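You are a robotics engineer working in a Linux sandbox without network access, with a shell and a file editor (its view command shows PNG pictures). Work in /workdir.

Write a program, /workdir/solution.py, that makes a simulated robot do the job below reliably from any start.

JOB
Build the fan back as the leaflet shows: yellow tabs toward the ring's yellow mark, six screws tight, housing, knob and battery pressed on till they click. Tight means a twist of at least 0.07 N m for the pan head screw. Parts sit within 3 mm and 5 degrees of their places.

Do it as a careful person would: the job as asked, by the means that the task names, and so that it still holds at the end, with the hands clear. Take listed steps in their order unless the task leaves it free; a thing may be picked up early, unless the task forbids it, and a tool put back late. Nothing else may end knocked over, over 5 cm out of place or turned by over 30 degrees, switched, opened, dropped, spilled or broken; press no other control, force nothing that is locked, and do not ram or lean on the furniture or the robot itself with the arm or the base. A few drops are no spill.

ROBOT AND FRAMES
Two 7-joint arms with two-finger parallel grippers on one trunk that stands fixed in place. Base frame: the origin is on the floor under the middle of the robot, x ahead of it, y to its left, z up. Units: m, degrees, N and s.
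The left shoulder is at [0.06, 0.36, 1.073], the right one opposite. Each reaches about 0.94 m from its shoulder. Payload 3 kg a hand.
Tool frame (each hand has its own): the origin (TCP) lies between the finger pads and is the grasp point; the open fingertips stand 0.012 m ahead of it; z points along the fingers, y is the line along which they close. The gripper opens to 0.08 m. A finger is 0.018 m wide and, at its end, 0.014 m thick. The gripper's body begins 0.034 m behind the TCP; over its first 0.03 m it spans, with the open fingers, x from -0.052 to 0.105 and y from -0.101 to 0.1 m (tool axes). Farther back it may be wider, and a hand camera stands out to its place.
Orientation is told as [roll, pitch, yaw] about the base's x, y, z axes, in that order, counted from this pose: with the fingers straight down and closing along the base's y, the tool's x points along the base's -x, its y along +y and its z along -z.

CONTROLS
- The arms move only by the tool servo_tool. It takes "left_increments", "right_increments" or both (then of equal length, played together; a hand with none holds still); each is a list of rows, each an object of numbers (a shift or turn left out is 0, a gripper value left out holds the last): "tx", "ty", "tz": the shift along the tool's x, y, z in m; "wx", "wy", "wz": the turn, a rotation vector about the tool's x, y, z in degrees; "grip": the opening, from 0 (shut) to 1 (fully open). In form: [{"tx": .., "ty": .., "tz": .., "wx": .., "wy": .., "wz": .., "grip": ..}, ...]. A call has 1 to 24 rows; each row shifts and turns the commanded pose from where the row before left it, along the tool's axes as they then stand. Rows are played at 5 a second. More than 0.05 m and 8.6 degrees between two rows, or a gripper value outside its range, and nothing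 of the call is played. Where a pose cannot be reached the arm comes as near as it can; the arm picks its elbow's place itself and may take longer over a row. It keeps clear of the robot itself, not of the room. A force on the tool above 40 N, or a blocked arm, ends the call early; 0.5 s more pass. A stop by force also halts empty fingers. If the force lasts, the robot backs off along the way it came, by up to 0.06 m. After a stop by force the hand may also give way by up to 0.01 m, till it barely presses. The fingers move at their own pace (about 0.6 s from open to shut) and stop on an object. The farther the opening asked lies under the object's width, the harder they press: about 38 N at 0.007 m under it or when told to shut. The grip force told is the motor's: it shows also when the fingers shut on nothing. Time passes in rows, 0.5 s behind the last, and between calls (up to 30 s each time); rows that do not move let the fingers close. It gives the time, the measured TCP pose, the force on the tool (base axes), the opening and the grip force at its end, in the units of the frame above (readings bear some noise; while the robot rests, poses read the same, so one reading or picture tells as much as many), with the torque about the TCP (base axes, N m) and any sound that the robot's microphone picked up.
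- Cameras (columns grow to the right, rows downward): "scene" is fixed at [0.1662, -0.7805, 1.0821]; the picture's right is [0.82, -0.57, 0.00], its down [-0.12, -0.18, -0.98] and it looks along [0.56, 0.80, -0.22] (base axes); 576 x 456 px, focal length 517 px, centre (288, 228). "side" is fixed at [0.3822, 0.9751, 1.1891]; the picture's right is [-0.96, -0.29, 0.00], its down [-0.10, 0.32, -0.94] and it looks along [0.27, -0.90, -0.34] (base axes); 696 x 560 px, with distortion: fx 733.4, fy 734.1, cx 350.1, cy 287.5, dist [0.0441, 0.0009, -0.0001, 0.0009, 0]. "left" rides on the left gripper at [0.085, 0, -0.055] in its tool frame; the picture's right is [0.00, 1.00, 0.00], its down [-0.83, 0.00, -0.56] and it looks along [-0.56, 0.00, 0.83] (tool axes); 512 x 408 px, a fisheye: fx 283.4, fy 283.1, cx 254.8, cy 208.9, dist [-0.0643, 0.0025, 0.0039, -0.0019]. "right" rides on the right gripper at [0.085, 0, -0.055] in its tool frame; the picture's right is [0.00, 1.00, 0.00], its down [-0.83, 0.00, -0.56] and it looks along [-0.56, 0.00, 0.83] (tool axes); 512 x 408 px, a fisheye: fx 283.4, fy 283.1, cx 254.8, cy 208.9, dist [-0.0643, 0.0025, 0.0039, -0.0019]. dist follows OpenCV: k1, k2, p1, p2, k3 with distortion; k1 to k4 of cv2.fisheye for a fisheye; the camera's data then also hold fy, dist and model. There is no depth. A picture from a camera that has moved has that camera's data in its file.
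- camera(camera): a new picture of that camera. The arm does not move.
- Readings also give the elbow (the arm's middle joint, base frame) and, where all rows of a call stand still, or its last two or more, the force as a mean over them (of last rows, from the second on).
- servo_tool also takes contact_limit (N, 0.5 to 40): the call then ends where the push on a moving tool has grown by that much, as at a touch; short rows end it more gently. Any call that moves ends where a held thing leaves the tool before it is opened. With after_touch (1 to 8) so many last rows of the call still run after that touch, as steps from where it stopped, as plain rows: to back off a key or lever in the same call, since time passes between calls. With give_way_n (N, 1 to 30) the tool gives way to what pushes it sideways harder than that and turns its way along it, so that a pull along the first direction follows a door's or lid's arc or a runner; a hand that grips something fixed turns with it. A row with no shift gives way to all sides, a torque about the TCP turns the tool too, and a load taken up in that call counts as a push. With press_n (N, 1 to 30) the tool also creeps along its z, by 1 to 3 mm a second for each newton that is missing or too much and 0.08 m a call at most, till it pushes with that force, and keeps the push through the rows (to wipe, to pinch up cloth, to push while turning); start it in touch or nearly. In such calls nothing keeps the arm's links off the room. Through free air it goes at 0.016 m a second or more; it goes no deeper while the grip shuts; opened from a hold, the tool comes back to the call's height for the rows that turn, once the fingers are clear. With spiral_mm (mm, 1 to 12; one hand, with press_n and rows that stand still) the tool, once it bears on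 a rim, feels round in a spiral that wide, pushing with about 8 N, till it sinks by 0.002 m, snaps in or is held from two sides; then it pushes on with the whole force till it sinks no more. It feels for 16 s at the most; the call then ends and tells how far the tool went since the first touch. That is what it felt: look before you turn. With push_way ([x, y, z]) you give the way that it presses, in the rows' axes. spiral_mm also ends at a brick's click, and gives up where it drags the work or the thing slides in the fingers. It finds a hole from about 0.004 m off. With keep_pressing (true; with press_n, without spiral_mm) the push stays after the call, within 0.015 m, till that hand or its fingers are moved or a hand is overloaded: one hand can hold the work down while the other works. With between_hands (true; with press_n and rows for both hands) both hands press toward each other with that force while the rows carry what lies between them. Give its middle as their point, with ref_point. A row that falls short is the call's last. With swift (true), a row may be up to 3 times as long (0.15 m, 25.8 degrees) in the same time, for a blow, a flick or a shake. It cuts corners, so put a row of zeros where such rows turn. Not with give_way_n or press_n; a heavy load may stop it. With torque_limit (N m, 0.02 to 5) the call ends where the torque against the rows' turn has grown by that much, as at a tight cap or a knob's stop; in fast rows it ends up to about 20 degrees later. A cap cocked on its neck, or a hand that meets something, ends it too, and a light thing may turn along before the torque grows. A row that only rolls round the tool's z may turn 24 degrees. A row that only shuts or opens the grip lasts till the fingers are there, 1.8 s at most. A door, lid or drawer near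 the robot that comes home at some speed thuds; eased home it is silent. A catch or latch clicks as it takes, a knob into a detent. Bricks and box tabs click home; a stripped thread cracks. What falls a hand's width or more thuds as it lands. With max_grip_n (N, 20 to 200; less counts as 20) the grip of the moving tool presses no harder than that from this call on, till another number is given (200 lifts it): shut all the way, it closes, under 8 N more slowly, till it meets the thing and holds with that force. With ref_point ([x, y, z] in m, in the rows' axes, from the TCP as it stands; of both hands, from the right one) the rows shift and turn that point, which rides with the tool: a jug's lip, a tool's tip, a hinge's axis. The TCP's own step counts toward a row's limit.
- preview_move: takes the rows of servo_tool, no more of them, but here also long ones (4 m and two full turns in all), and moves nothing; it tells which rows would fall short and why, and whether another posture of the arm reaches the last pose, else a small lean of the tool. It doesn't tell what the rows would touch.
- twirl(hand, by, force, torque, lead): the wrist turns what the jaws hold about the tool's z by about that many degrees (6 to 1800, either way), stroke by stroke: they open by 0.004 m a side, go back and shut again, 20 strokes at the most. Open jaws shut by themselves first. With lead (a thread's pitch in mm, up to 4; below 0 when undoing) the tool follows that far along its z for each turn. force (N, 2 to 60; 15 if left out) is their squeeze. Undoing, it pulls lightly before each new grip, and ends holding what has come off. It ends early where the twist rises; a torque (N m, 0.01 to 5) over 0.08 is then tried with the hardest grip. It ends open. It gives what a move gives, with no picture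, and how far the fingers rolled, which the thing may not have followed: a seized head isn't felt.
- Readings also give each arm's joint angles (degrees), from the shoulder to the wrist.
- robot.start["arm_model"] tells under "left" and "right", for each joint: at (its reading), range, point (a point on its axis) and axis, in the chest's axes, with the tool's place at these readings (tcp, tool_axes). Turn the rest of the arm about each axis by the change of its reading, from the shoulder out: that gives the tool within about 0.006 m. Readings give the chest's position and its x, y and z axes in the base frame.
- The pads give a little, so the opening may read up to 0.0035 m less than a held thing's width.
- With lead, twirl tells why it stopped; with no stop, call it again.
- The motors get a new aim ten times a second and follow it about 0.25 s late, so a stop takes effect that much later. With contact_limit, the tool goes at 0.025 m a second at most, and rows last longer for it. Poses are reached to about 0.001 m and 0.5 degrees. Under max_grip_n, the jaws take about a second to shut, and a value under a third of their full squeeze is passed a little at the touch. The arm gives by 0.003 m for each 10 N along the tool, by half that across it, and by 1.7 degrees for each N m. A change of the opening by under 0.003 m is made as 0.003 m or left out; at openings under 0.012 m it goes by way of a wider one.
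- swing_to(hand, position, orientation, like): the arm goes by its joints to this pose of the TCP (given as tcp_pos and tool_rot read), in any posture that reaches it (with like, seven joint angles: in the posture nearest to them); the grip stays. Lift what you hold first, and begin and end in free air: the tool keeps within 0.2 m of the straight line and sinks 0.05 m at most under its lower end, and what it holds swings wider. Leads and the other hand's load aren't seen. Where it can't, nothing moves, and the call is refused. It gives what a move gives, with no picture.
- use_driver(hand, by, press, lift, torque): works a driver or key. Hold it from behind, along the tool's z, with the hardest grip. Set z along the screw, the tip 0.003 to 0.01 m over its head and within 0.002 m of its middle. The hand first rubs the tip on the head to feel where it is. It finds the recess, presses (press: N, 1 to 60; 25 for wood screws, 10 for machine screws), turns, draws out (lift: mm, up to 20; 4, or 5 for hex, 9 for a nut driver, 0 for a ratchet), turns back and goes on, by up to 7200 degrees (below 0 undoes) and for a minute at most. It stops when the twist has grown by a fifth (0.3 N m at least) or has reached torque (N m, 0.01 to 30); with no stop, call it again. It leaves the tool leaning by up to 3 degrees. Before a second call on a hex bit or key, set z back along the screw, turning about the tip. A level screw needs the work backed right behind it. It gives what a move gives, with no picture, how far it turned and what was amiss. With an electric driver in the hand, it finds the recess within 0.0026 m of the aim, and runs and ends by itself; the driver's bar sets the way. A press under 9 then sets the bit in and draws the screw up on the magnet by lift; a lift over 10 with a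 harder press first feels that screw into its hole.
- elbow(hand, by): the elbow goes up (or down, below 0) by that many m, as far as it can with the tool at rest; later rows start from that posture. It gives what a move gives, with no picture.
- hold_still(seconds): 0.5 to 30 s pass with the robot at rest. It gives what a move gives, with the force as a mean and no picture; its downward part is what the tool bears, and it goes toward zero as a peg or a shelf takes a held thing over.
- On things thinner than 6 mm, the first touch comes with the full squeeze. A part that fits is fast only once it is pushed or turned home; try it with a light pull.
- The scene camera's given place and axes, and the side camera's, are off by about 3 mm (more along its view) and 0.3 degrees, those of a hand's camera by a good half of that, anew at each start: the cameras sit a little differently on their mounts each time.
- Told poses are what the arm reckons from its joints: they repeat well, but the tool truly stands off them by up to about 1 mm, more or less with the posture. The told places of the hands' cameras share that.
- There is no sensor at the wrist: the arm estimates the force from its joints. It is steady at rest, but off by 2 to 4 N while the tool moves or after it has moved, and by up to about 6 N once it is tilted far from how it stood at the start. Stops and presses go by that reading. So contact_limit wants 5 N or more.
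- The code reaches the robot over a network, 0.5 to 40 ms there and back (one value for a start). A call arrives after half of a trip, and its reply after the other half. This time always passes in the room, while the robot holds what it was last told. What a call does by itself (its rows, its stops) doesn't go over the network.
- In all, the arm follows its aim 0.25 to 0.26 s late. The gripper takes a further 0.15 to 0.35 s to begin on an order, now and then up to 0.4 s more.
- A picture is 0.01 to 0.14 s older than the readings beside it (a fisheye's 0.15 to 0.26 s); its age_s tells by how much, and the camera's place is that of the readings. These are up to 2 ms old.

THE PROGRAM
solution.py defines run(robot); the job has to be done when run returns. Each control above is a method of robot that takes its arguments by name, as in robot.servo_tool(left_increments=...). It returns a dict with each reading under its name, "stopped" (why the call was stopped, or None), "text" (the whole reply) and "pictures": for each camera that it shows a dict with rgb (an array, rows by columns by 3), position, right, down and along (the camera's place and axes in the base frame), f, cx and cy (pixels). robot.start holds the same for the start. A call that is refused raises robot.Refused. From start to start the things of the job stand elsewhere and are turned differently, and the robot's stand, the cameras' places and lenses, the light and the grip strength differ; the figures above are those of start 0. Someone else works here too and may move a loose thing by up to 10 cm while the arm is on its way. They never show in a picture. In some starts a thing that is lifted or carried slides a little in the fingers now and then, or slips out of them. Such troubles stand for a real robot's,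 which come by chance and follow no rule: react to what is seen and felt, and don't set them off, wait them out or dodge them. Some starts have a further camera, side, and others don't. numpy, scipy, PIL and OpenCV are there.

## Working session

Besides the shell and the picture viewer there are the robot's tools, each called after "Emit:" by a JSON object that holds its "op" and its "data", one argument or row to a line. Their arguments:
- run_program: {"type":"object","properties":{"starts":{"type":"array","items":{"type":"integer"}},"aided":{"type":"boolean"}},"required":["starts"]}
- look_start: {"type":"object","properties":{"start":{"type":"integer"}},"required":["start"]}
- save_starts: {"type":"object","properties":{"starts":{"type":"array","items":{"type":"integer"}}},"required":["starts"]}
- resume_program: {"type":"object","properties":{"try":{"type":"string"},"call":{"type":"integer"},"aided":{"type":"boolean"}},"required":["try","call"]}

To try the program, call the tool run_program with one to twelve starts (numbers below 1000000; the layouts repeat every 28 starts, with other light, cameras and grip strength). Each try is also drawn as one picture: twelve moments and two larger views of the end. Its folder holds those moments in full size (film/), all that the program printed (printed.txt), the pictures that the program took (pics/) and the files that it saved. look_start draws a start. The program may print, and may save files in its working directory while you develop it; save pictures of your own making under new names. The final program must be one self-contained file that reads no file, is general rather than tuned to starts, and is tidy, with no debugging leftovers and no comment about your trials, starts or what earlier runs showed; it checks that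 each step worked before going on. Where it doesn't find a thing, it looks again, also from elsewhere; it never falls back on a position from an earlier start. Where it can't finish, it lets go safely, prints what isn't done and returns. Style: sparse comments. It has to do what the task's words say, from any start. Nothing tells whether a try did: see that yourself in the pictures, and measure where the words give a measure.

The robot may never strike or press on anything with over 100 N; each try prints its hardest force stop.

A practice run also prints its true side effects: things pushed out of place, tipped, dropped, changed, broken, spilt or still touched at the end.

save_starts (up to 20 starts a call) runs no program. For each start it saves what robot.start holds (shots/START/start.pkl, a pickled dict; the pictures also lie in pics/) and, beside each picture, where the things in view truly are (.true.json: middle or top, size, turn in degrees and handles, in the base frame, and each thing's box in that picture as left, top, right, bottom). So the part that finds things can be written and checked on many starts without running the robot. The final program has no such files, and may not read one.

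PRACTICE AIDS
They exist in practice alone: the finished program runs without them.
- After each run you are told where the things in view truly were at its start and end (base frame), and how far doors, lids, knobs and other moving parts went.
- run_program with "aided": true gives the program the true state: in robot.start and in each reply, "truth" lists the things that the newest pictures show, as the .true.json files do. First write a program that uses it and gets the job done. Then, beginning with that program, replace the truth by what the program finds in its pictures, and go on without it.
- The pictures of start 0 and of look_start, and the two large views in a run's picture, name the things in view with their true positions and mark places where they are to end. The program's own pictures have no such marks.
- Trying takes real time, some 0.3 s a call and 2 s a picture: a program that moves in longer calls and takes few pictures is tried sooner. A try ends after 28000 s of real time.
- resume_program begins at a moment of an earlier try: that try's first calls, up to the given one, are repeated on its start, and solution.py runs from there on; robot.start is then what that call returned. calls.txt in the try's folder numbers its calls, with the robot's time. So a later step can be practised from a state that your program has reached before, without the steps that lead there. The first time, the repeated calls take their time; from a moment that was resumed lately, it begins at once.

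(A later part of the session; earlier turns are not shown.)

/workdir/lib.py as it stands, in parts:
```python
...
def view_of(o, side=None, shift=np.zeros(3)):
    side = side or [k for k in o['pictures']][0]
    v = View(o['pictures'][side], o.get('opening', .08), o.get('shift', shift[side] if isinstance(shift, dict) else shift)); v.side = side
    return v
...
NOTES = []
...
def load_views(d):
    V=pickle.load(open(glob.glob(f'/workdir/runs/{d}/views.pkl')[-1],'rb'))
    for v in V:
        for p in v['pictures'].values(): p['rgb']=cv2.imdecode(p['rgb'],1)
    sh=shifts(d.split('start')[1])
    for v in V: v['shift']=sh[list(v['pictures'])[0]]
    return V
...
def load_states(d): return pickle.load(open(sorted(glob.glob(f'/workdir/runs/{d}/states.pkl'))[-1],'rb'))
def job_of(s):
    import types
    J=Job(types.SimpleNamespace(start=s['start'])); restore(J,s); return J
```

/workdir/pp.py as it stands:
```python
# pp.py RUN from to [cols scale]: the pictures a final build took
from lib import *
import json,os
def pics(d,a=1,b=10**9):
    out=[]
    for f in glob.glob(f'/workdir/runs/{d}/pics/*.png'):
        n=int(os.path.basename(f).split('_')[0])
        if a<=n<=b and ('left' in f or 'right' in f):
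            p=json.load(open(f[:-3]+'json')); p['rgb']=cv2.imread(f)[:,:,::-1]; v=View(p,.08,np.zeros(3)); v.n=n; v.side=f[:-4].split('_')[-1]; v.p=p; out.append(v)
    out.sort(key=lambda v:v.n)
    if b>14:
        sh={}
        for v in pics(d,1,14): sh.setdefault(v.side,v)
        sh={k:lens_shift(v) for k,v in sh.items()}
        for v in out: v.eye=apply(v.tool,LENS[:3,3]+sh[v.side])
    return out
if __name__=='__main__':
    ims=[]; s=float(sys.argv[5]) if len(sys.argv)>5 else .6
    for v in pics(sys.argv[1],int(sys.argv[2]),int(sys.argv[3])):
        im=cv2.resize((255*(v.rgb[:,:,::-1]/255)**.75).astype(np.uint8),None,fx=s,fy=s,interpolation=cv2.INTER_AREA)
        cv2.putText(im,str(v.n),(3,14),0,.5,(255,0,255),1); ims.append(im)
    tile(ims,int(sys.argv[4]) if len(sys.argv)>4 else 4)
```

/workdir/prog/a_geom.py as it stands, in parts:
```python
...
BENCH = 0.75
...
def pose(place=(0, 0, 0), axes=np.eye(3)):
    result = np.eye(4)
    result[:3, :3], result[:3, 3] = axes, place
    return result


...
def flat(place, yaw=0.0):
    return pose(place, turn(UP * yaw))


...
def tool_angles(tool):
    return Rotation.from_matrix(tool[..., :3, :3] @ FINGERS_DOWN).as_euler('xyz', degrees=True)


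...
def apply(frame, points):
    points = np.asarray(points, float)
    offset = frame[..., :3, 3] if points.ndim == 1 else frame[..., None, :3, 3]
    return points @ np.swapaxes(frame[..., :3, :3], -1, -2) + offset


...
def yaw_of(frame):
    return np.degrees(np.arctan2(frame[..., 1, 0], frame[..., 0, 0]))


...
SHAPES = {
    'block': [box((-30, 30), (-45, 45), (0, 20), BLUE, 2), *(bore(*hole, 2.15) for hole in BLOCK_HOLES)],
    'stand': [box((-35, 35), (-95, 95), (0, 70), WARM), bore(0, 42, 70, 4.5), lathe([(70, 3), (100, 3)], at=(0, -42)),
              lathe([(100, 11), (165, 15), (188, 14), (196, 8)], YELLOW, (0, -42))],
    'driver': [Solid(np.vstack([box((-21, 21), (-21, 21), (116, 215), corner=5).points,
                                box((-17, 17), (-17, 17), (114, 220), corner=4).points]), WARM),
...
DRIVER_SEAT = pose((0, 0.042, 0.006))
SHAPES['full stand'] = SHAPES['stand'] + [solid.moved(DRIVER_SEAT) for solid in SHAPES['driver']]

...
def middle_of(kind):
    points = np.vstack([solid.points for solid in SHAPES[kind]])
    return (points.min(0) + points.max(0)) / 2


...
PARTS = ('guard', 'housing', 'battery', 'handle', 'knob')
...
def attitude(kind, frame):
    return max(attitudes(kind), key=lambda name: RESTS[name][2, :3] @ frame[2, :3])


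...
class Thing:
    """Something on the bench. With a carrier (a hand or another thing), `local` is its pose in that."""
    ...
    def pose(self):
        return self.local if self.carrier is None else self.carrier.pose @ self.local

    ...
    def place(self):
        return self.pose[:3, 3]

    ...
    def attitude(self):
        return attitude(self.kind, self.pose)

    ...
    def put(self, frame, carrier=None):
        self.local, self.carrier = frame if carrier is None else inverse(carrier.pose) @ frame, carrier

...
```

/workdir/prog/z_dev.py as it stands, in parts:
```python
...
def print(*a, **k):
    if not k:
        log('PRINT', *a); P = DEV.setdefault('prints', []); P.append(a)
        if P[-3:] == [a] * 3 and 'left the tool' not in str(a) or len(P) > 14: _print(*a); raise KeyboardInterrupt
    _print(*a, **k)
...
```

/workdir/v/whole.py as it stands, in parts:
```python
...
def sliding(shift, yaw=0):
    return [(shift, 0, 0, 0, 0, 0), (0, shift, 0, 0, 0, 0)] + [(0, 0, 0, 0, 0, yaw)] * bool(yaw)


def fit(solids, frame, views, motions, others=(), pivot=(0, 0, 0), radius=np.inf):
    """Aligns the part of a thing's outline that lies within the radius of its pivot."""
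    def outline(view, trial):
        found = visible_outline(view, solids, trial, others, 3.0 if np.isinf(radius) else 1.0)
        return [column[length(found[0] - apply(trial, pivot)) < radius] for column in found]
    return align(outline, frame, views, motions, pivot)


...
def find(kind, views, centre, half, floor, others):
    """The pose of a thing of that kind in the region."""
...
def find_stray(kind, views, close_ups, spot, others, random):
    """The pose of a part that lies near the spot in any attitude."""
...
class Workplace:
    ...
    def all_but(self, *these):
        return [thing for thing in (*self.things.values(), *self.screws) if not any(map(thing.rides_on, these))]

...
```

View /workdir/v/a.png

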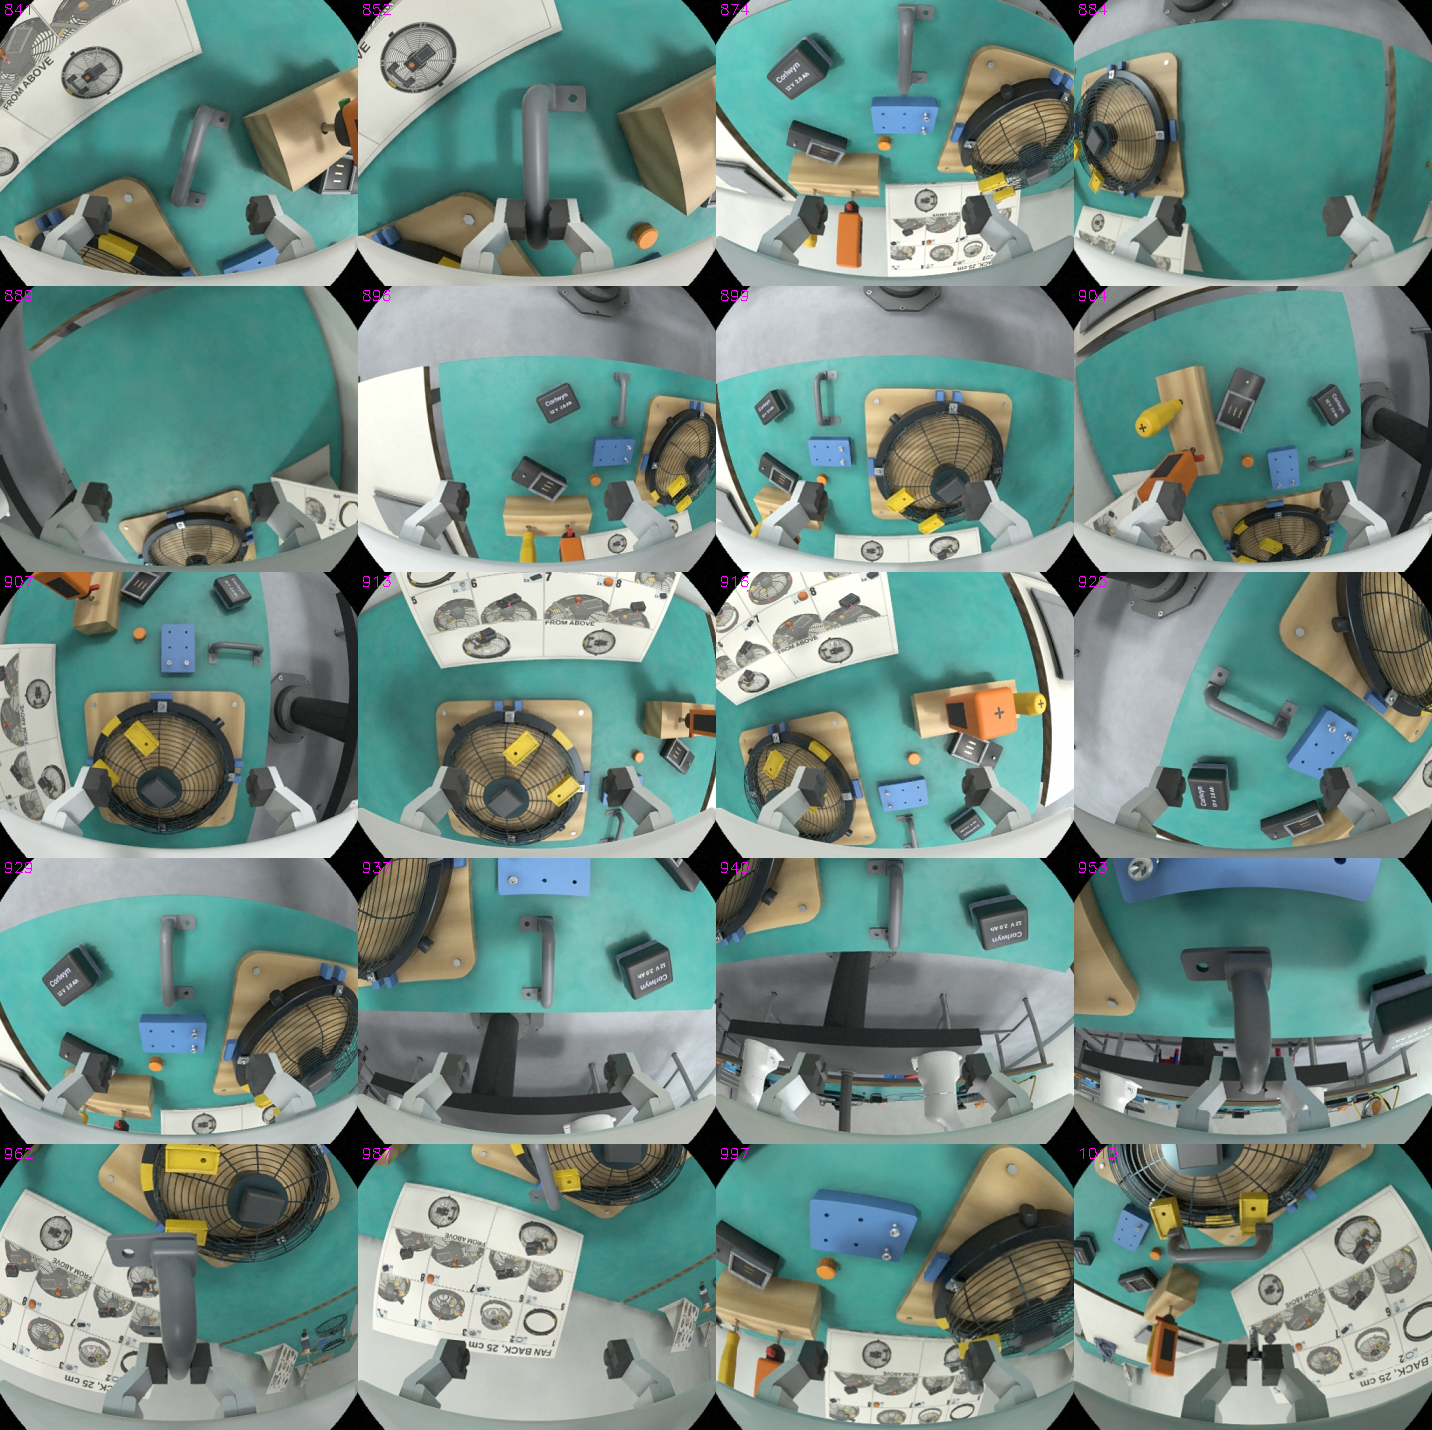

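```bash
cd /workdir && grep -n "'handle'" prog/a_geom.py prog/d_plan.py; sed -n '/^def handle_solids/,/^$/p;/^RESTS/,/^def settled/p' prog/a_geom.py | head -90; cat > t53.py <<'E'
from pp import *
V={v.n:v for v in pics('050_start253',800,1130)}
S=[V[k] for k in (884,889,896,899,904,907,913,916)]; C=[V[k] for k in (925,929,937)]
jig=Thing('jig',flat((.755,.05,BENCH),-90)); blk=Thing('block',flat((.725,-.185,BENCH),-90))
f=find('handle',S,(.755,-.25),(.35,.35),BENCH,[jig,blk]); print(f[:3,3],yaw_of(f),NOTES[-1])
FL=pose((-.011,0,0))@flat((0,0,0),180)@pose((.011,0,0))
for s in range(4):
    NOTES.clear(); g=find_stray('handle',S,C,apply(f,middle_of('handle')),[jig,blk],np.random.default_rng(s)); print(g[:3,3].round(3),round(yaw_of(g)),[(attitude('handle',n[2])[:4],round(yaw_of(n[2])),round(n[3],2),round(n[5],2)) for n in NOTES if n[0]=='fallen'])
for k in (874,925,929,937,940):
    print(k,[round(fit(SHAPES['handle'],h,[V[k]],sliding(.005,4))[1],2) for h in (f,f@FL)])
E
export OMP_NUM_THREADS=1 OPENBLAS_NUM_THREADS=1; python3 t53.py
```

```text
prog/a_geom.py:216:    'handle': [*handle_half(1), *handle_half(-1), rod((-11, -34, 39), (-11, 34, 39), 6.2, ANY)],
prog/a_geom.py:293:PARTS = ('guard', 'housing', 'battery', 'handle', 'knob')
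prog/a_geom.py:300:    'prone handle': grounded('handle', pose(axes=turn((0, 122, 0)))),
prog/a_geom.py:301:    'supine handle': grounded('handle', pose(axes=turn((0, -91, 0)))),
prog/d_plan.py:35:    'handle': [grasp for y in (0, -20, 20) for grasp in grasps(
prog/d_plan.py:52:    'handle': [((-11, -35, 39), (-11, 35, 39), 90, 28, 28, 12)],
prog/d_plan.py:61:    'handle': [((-11, y, 20), (-11, y, 22), 1, 12.4) for y in (-45, 45)],
prog/d_plan.py:99:    cost = (2 * np.exp(-1000 * margins).sum() + (roll / 20) ** 2 + (y / (0.002 if 'handle' in kind else 0.01)) ** 2
prog/d_plan.py:106:        after = pose(point, turn(UP * yaw) @ turn((roll * (kind == 'handle'), 0, 0)) @ tool_axes(0, pitch))
prog/d_plan.py:119:    ups = np.array([RESTS[name][2, :3] @ turn((0, 12 * (name == 'handle'), 0))
RESTS = {
    **{kind: np.eye(4) for kind in (*PARTS, 'driver')},
    **{f'{name} {kind}': grounded(kind, pose(axes=turn(TUMBLES[name])))
       for kind, name in product(('housing', 'battery', 'knob'), TUMBLES)},
    'prone handle': grounded('handle', pose(axes=turn((0, 122, 0)))),
    'supine handle': grounded('handle', pose(axes=turn((0, -91, 0)))),
    'lying screw': lying_screw(0), 'standing screw': standing_screw(0), 'inverted screw': inverted_screw(0),
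}


def attitudes(kind):
    return [name for name in RESTS if name.endswith(kind)]


def attitude(kind, frame):
    return max(attitudes(kind), key=lambda name: RESTS[name][2, :3] @ frame[2, :3])


def settled(kind, frame):
[ 0.61397697 -0.17744204  0.75      ] 90.78851883203279 ('find', 'handle', [[0.71, 0.74], [0.54, 0.49], [0.52, 0.34]])
[ 0.613 -0.177  0.75 ] 91 [('hand', 91, np.float64(0.72), np.float64(1.74)), ('hand', 91, np.float64(0.73), np.float64(1.51))]
[ 0.613 -0.177  0.75 ] 91 [('hand', 91, np.float64(0.72), np.float64(1.74)), ('hand', 91, np.float64(0.73), np.float64(1.52))]
[ 0.613 -0.177  0.75 ] 91 [('hand', 91, np.float64(0.73), np.float64(1.76)), ('hand', 91, np.float64(0.72), np.float64(1.48))]
[ 0.613 -0.177  0.75 ] 91 [('hand', 91, np.float64(0.72), np.float64(1.72)), ('hand', 91, np.float64(0.73), np.float64(1.51))]
874 [np.float64(0.67), np.float64(0.47)]
925 [np.float64(0.62), np.float64(0.55)]
929 [np.float64(0.7), np.float64(0.5)]
937 [np.float64(0.72), np.float64(0.53)]
940 [np.float64(0.69), np.float64(0.54)]
```

```bash
cd /workdir && cat > t53.py <<'E'
from pp import *
A=pics('050_start253',1,1130); V={v.n:v for v in A}
FL=pose((-.011,0,0))@flat((0,0,0),180)@pose((.011,0,0))
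def world(S,mounted):
    T={k:Thing(k) for k in ('jig','ring','block','stand','driver',*PARTS)}
    T['jig'].put(flat((.755,.05,BENCH),-90)); T['ring'].put(flat((.755,.05,BENCH+.012),-90))
    if mounted: T['guard'].put(flat((.755,.05,BENCH+.035),135),T['jig'])
    m=np.array((.755,.05))
    for n in ('stand','block',*PARTS):
        if T[n].lost: T[n].put(find(n.replace('stand','full stand'),S,*((m+(0,.3),(.35,.4)) if n=='guard' else (m-(0,.3),(.35,.35))),BENCH,list(T.values())))
        print(n,T[n].place.round(3),round(yaw_of(T[n].pose)),NOTES[-1][2:])
    T['driver'].put(T['stand'].pose@DRIVER_SEAT)
    return T
T=world([V[k] for k in (47,53,62,66,72,75,81,84)],0); f=T['handle'].pose
print([round(fit(SHAPES['handle'],h,[V[841]],sliding(.005,4))[1],2) for h in (f,f@FL)])
S=[V[k] for k in (884,889,896,899,904,907,913,916)]; C=[V[k] for k in (925,929,937)]
T=world(S,1); f=T['handle'].pose; O=[t for t in T.values() if t.kind!='handle']
for s in range(10):
    NOTES.clear(); g=find_stray('handle',S,C,apply(f,middle_of('handle')),O,np.random.default_rng(s)); print(g[:3,3].round(3),round(yaw_of(g)),[(attitude('handle',n[2])[:4],round(yaw_of(n[2])),round(float(n[3]),2),round(float(n[5]),2)) for n in NOTES if n[0]=='fallen'])
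for k in (841,852,874,940,953,962,987): print(k,V[k].tool[:3,3].round(3),tool_angles(V[k].tool).round())
E
export OMP_NUM_THREADS=1 OPENBLAS_NUM_THREADS=1; python3 t53.py; sed -n 1,135p prog/d_plan.py; grep -n -A7 "def handle_half\|def middle_of" prog/a_geom.py
```

```text
stand [ 0.88  -0.324  0.75 ] 0 ([[0.73, 0.38], [0.33, 0.29], [0.37, 0.28], [0.24, 0.24]],)
block [ 0.726 -0.185  0.75 ] 0 ([[0.75, 0.72], [0.75, 0.72], [0.37, 0.56], [0.37, 0.56]],)
guard [0.782 0.404 0.75 ] 130 ([[0.61, 0.43], [0.61, 0.39], [0.61, 0.33], [0.41, 0.32]],)
housing [ 0.789 -0.343  0.75 ] 57 ([[0.67, 0.58], [0.45, 0.58], [0.66, 0.51], [0.44, 0.51]],)
battery [ 0.62  -0.311  0.75 ] 118 ([[0.75, 0.62], [0.74, 0.62], [0.51, 0.53], [0.51, 0.53]],)
handle [ 0.896 -0.168  0.75 ] -131 ([[0.72, 0.65], [0.58, 0.41]],)
knob [ 0.798 -0.215  0.75 ] 5 ([[0.84, 0.76]],)
[np.float64(0.62), np.float64(0.5)]
stand [ 0.881 -0.324  0.75 ] -1 ([[0.67, 0.38], [0.33, 0.28], [0.67, 0.27], [0.21, 0.24]],)
block [ 0.726 -0.184  0.75 ] 180 ([[0.72, 0.72], [0.72, 0.72], [0.38, 0.55], [0.38, 0.55]],)
guard [0.755 0.05  0.785] 135 ([[0.72, 0.72], [0.72, 0.72], [0.38, 0.55], [0.38, 0.55]],)
housing [ 0.789 -0.343  0.75 ] 57 ([[0.67, 0.58], [0.45, 0.58], [0.67, 0.51], [0.43, 0.51]],)
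battery [ 0.62  -0.311  0.75 ] 118 ([[0.74, 0.63], [0.74, 0.63], [0.5, 0.52], [0.5, 0.52]],)
handle [ 0.614 -0.177  0.75 ] 91 ([[0.71, 0.74], [0.54, 0.49], [0.52, 0.35]],)
knob [ 0.798 -0.216  0.75 ] -4 ([[0.85, 0.72]],)
[ 0.613 -0.199  0.75 ] -89 [('hand', -89, 0.54, 0.54), ('hand', -89, 0.54, 0.31)]
[ 0.613 -0.177  0.75 ] 91 [('hand', 91, 0.73, 1.76), ('hand', 91, 0.73, 1.53)]
[ 0.613 -0.177  0.75 ] 91 [('hand', 91, 0.72, 1.73), ('hand', 91, 0.72, 1.48)]
[ 0.613 -0.177  0.75 ] 91 [('hand', 91, 0.72, 1.74), ('hand', 91, 0.73, 1.51)]
[ 0.613 -0.177  0.75 ] 91 [('hand', 91, 0.73, 1.76), ('hand', 91, 0.73, 1.54)]
[ 0.613 -0.177  0.75 ] 91 [('hand', 91, 0.73, 1.76), ('hand', 91, 0.73, 1.5)]
[ 0.613 -0.177  0.75 ] 91 [('hand', 91, 0.72, 1.74), ('hand', 91, 0.72, 1.47)]
[ 0.613 -0.177  0.75 ] 91 [('hand', 91, 0.72, 1.71), ('hand', 91, 0.72, 1.48)]
[ 0.613 -0.177  0.75 ] 91 [('hand', 91, 0.72, 1.74), ('hand', 91, 0.73, 1.51)]
[ 0.612 -0.199  0.75 ] -90 [('hand', -90, 0.52, 0.42), ('hand', -89, 0.54, 0.31)]
841 [ 0.887 -0.146  0.868] [ -4.  29. 153.]
852 [ 0.888 -0.147  0.814] [ -4.  29. 152.]
874 [ 0.611 -0.2    0.938] [  0. -22.   0.]
940 [ 0.613 -0.188  0.939] [  -0.  -22. -178.]
953 [ 0.617 -0.188  0.811] [   0.  -22. -179.]
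962 [ 0.819 -0.015  1.008] [ -0. -22.  45.]
987 [ 0.832 -0.02   1.058] [  0. -30.  30.]


# `before` and `after` are the tool's pose in the thing's frame before and after the fingers shut.
Grasp = namedtuple('Grasp', 'before after widths opening cost')
Plan = namedtuple('Plan', 'cost hand grasp goal')
NO_PLAN = Plan(np.inf, None, None, None)


def pinch(point, yaw, pitch):
    """The tool's pose over the point, which is in mm, with the lowest edge of the fingers at its height."""
    lean = np.radians(abs(pitch))
    return pose((point + UP * (12.5 * np.cos(lean) + 9 * np.sin(lean))) / 1000, tool_axes(yaw, pitch))


def grasps(point, yaws, pitches, width, opening, cost=0.0, lean=25):
    widths = width / 1000 - 0.0035, width / 1000 + 0.002
    return [Grasp(tool, tool, widths, opening / 1000, cost + (pitch / lean) ** 2)
            for yaw, pitch in product(yaws, pitches) for tool in [pinch(point, yaw, pitch)]]


def head_grasps():
    """Grasps on a standing screw, as deep as the rim of its hole allows."""
    for aside, pitch in product((-4.5, 0, 4.5), (-30, -22, -15, -9, 0, 9, 15, 22, 30)):
        sine = np.sin(np.radians(pitch))
        height = max(11, 9.9 + 9 * abs(sine) + aside * sine)
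        tool = pose(UP * height / 1000, tool_axes(0, pitch)) @ pose((-aside / 1000, 0, -0.0125))
        for yaw in range(0, 360, 15) if height < 13.5 else ():
            yield Grasp(flat((0, 0, 0), yaw) @ tool, tool, (0.005, 0.01), 0.02,
                        abs(aside) / 20 + (pitch / 24) ** 2 + (height - 11) / 8)


GRASPS = {
    'guard': grasps((0, 0, 60), (0, 180), (-20, -10, 0, 10, 20), 36, 60, lean=15)
    + grasps((0, 0, 60), (90, 270), (-20, -10, 0, 10, 20), 44, 66, lean=15),
    'handle': [grasp for y in (0, -20, 20) for grasp in grasps(
        (-11, y, 27), (90, 270), (-32, -22, -12, 0, 12, 22, 32, 42), 12, 32, abs(y) / 20)],
    'housing': grasps((-8, 0, 7), (0, 180), (-30, -20, -10, 0, 10, 20, 30), 55, 74, lean=12)
    + grasps((21, 0, 25), (90, 270), (-24, -12, 0, 12, 24), 64.3, 72, 0.8, 12),
    'knob': [grasp._replace(before=flat((0, 0, 0), yaw) @ grasp.before) for yaw in range(0, 360, 15)
             for grasp in grasps((0, 0, 3), (0,), (-30, -20, -10, 0, 10, 20, 30, 40), 23, 40, lean=12)],
    'battery': grasps((0, 0, 20), (0, 180), (-30, -20, -10, 0, 10, 20, 30, 40), 50.5, 70, lean=12)
    + grasps((0, 0, 20), (90, 270), (-30, -20, -10, 0, 10, 20, 30, 40), 64.5, 80, 0.5, 12),
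    'driver': grasps((0, 0, 181), (0, 180), (-30,), 42, 76, -1.4),
    'standing screw': list(head_grasps()),
    'lying screw': [Grasp(*[inverse(lying_screw(0)) @ pinch((-5.7, 0, 0), 180, 45)] * 2, (0.0065, 0.0095), 0.02, 0)],
}

# Where a thing at rest may be held to shift it: between two points (mm), with the hand's yaw, by how much
# the hand may be askew and rolled, and the width between the pads.
HOLDS = {
    'guard': [((0, 0, 66), (0, 0, 70), 0, 8, 0, 36), ((0, 0, 66), (0, 0, 70), 90, 8, 0, 44)],
    'handle': [((-11, -35, 39), (-11, 35, 39), 90, 28, 28, 12)],
    'housing': [((-30, 0, 17), (30, 0, 17), 0, 10, 8, 55), ((21, -15, 30), (21, 15, 30), 90, 0, 0, 64)],
    'knob': [((0, 0, 9), (0, 0, 14), 0, 90, 12, 23)],
    'battery': [((-20, 0, 36), (20, 0, 36), 0, 14, 10, 51), ((0, -14, 36), (0, 14, 36), 90, 8, 8, 65)],
    'lying screw': [((-2.5, 0, 4.4), (-2.5, 0, 4.4), 0, 90, 7, 6)],
    'inverted screw': [((0, 0, 4), (0, 0, 4), 0, 90, 7, 7)],
}
# Where a fallen part may be held: between two corners (mm), the axis along which the pads close, and the width.
FALLEN_HOLDS = {
    'handle': [((-11, y, 20), (-11, y, 22), 1, 12.4) for y in (-45, 45)],
    'housing': [((-46, 0, 5), (46, 0, 20), 1, 55), ((0, -22, 16.5), (42, 22, 16.5), 2, 33)],
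    'knob': [((0, 0, 6), (0, 0, 12), axis, 23) for axis in (0, 1)],
    'battery': [((0, -17, 13), (0, 17, 32), 0, 64), ((-24, 0, 13), (24, 0, 32), 1, 50),
                ((-22, -15, 22), (22, 15, 22), 2, 44)],
}
HOLDS.update({
    name: [(*apply(RESTS[name], np.divide(corners, 1000)) * 1000, yaw_of(RESTS[name][:, axis:]) - 90, 4, 3, width)
           for *corners, axis, width in holds if abs(RESTS[name][2, axis]) < 0.5]
    for kind, holds in FALLEN_HOLDS.items() for name in attitudes(kind)[1:]})


@lru_cache
def passed_points(kind):
    """The points of a resting thing that the fingers have to pass on their way down."""
    solids = SHAPES['guard'][2:3] if kind == 'guard' else SHAPES[kind.split()[-1]]
    points = apply(RESTS[kind], surface_points(solids, radius_of(solids) / 8 + 0.001))
    return np.vstack([points - UP * drop for drop in (0, 0.005, 0.01)])


def rough_grasp(kind, dice):
    """A grasp that only serves to shift a thing, drawn with twelve dice (-1 to 1); None if it would not hold."""
    first, last, yaw, askew, roll, width = HOLDS[kind][-int(dice[0] > 0)]
    point = (np.add(first, last) + np.subtract(last, first) * dice[9:]) / 2000
    yaw, askew, roll, pitch = yaw + 180 * (dice[1] > 0), askew * dice[2], roll * dice[3], 46 * dice[4]
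    tool = pose(point, turn(UP * (yaw + askew)) @ turn((roll, 0, 0)) @ tool_axes(0, pitch))
    tool = tool @ pose((0.008 * dice[5], 0, -0.0075 + 0.003 * dice[6]))
    x, y, z = apply(inverse(tool), passed_points(kind)).T
    across, meets_palm = y[(np.abs(x) < 0.014) & (np.abs(y) < 0.065) & (z < 0.014)], z[x > -0.056].min() < -0.031
    opening = min(np.ptp(across) + 0.013 * 2.6 ** dice[7], 0.08)
    play = (opening - np.ptp(across)) / 2 - 0.0016
    tool = tool @ pose((0, (across.min() + across.max()) / 2 + play * dice[8], 0))
    lowest = apply(tool, finger_points(opening))[:, 2].min() - 0.0005
    tool = shifted(tool, -UP * (lowest if 'screw' in kind else min(lowest - 0.002, 0)))
    x, y, z = apply(inverse(tool), point)
    margins = np.array([0.008 - abs(x), 0.011 - z, play * (1 - abs(dice[8]))])
    if margins.min() < 0 or meets_palm:
        return None
    cost = (2 * np.exp(-1000 * margins).sum() + (roll / 20) ** 2 + (y / (0.002 if 'handle' in kind else 0.01)) ** 2
            + (askew / 90) ** 2 * {'knob': 0, 'inverted screw': 0, 'lying screw': 2.5}.get(kind, 10))
    if kind == 'lying screw':
        after = inverse(lying_screw(0)) @ pinch((-2, 0, 0), yaw, pitch)
    elif kind == 'inverted screw':
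        after = inverse(lying_screw(0)) @ pinch((-4, 0, 0), *((0, 45) if pitch < 10 else (180, -24)))
    else:
        after = pose(point, turn(UP * yaw) @ turn((roll * (kind == 'handle'), 0, 0)) @ tool_axes(0, pitch))
        after = inverse(RESTS[kind]) @ after @ pose((-x, 0, -z))
    if kind in PARTS or 'screw' in kind:
        cost += (pitch / 50) ** 2 + (length(point[:2]) / 0.035) ** 2
    else:
        cost += tipping(kind, after)[0]
    return Grasp(inverse(RESTS[kind]) @ tool, after, (width / 1000 - 0.004, width / 1000 + 0.012), opening, cost)


def tipping(fallen, tool):
    """The cost of letting a fallen part go from that grasp so that it settles on a better side, and its pose then."""
    kind = fallen.split()[-1]
    frames = grounded(kind, PITCHED_TOOLS @ inverse(tool))
    ups = np.array([RESTS[name][2, :3] @ turn((0, 12 * (name == 'handle'), 0))
                    for name in attitudes(kind) if name != fallen])
    costs = (np.arccos(np.clip(frames[:, 2, :3] @ ups.T, -1, 1)) / 0.3) ** 2
    costs += 5 * np.maximum(RESTS[fallen][2, 2] + 1 - ups[:, 2], 0)
    costs = costs.min(1) + 99 * (apply(frames @ tool, HAND_PROFILE)[..., 2].min(1) < 0)
    return costs.min(), frames[costs.argmin()]


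def any_yaw(frame, step=15):
    return np.array([swivelled(frame, frame[:3, 3], UP * yaw) for yaw in range(0, 360, step)])


def finger_points(openings):
    return FINGER_POINTS + np.multiply.outer(openings / 2 - 0.01, np.sign(FINGER_POINTS) * (0, 1, 0))


FINGER_POINTS = surface_points(finger_solids(0.02), 0.006)
186:def handle_half(side):
187-    y = 45 * side
188-    return [box((-18.3, 19.5), (y - 9, y + 9), (0, 2.3), ANY, 2), box((-18.3, -2.5), (y - 8, y + 8), (2, 10), ANY),
189-            bore(10, y, 2.3, 2.6, ANY), rod((-11, y, 8), (-11, y, 22), 6.2, ANY),
190-            rod((-11, y, 22), (-11, 41 * side, 33.5), 6.2, ANY),
191-            rod((-11, 41 * side, 33.5), (-11, 34 * side, 39), 6.2, ANY)]
192-
193-
--
262:def middle_of(kind):
263-    points = np.vstack([solid.points for solid in SHAPES[kind]])
264-    return (points.min(0) + points.max(0)) / 2
265-
266-
267-@lru_cache
268-def shape_points(kind):
269-    return surface_points(SHAPES[kind], 0.012)
```

```bash
cd /workdir && cat > t54.py <<'E'
from lib import *
FL=pose((-.011,0,0))@flat((0,0,0),180)@pose((.011,0,0))
R={'loose':[],'mounted':[],'held':[]}
for d in sorted(glob.glob('runs/04[0489]_*/states.pkl')):
    d=d.split('/')[1]; S=load_states(d); V=None
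    for e in S['events']:
        if e['what'] in('update','held') and e['index']<len(e['things']) and e['things'][e['index']][0]=='handle':
            V=V or load_views(d); J=job_of(e); h=J['handle']
            if h.attitude!='handle': continue
            v=view_of(V[e['view']]); O=[t for t in J.all_but() if t is not h] if e['what']=='update' else []
            s=[fit(h.solids,e['frame']@w,[v],sliding(.005,4),O)[1] for w in (np.eye(4),FL)]
            R['held' if e['what']=='held' else 'mounted' if h.carrier else 'loose'].append((round(float(s[0]-s[1]),2),round(float(s[0]),2),d[4:]+':%d'%e['view']))
for k,r in R.items(): r.sort(); print(k,len(r),r[:6],np.median([x[0] for x in r]),sorted(x[1] for x in r)[:5])
E
export OMP_NUM_THREADS=1 OPENBLAS_NUM_THREADS=1; time python3 t54.py; python3 pp.py 050_start252 95 640 7 .4
```

```text
loose 71 [(-0.09, 0.27, 'start160:60'), (0.06, 0.45, 'start197:67'), (0.08, 0.62, 'start143:74'), (0.08, 0.63, 'start171:64'), (0.08, 0.63, 'start219:48'), (0.08, 0.66, 'start241:65')] 0.16 [0.27, 0.45, 0.61, 0.61, 0.61]
mounted 46 [(0.03, 0.63, 'start197:70'), (0.06, 0.58, 'start178:98'), (0.06, 0.58, 'start202:93'), (0.07, 0.57, 'start172:76'), (0.07, 0.63, 'start160:72'), (0.07, 0.63, 'start214:65')] 0.1 [0.57, 0.58, 0.58, 0.59, 0.61]
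held 50 [(0.04, 0.4, 'start240:66'), (0.04, 0.45, 'start194:89'), (0.11, 0.58, 'start197:66'), (0.12, 0.57, 'start219:49'), (0.15, 0.54, 'start205:102'), (0.16, 0.62, 'start210:80')] 0.23 [0.4, 0.45, 0.54, 0.57, 0.58]
real	0m42.902s
user	0m41.555s
sys	0m1.052s
```

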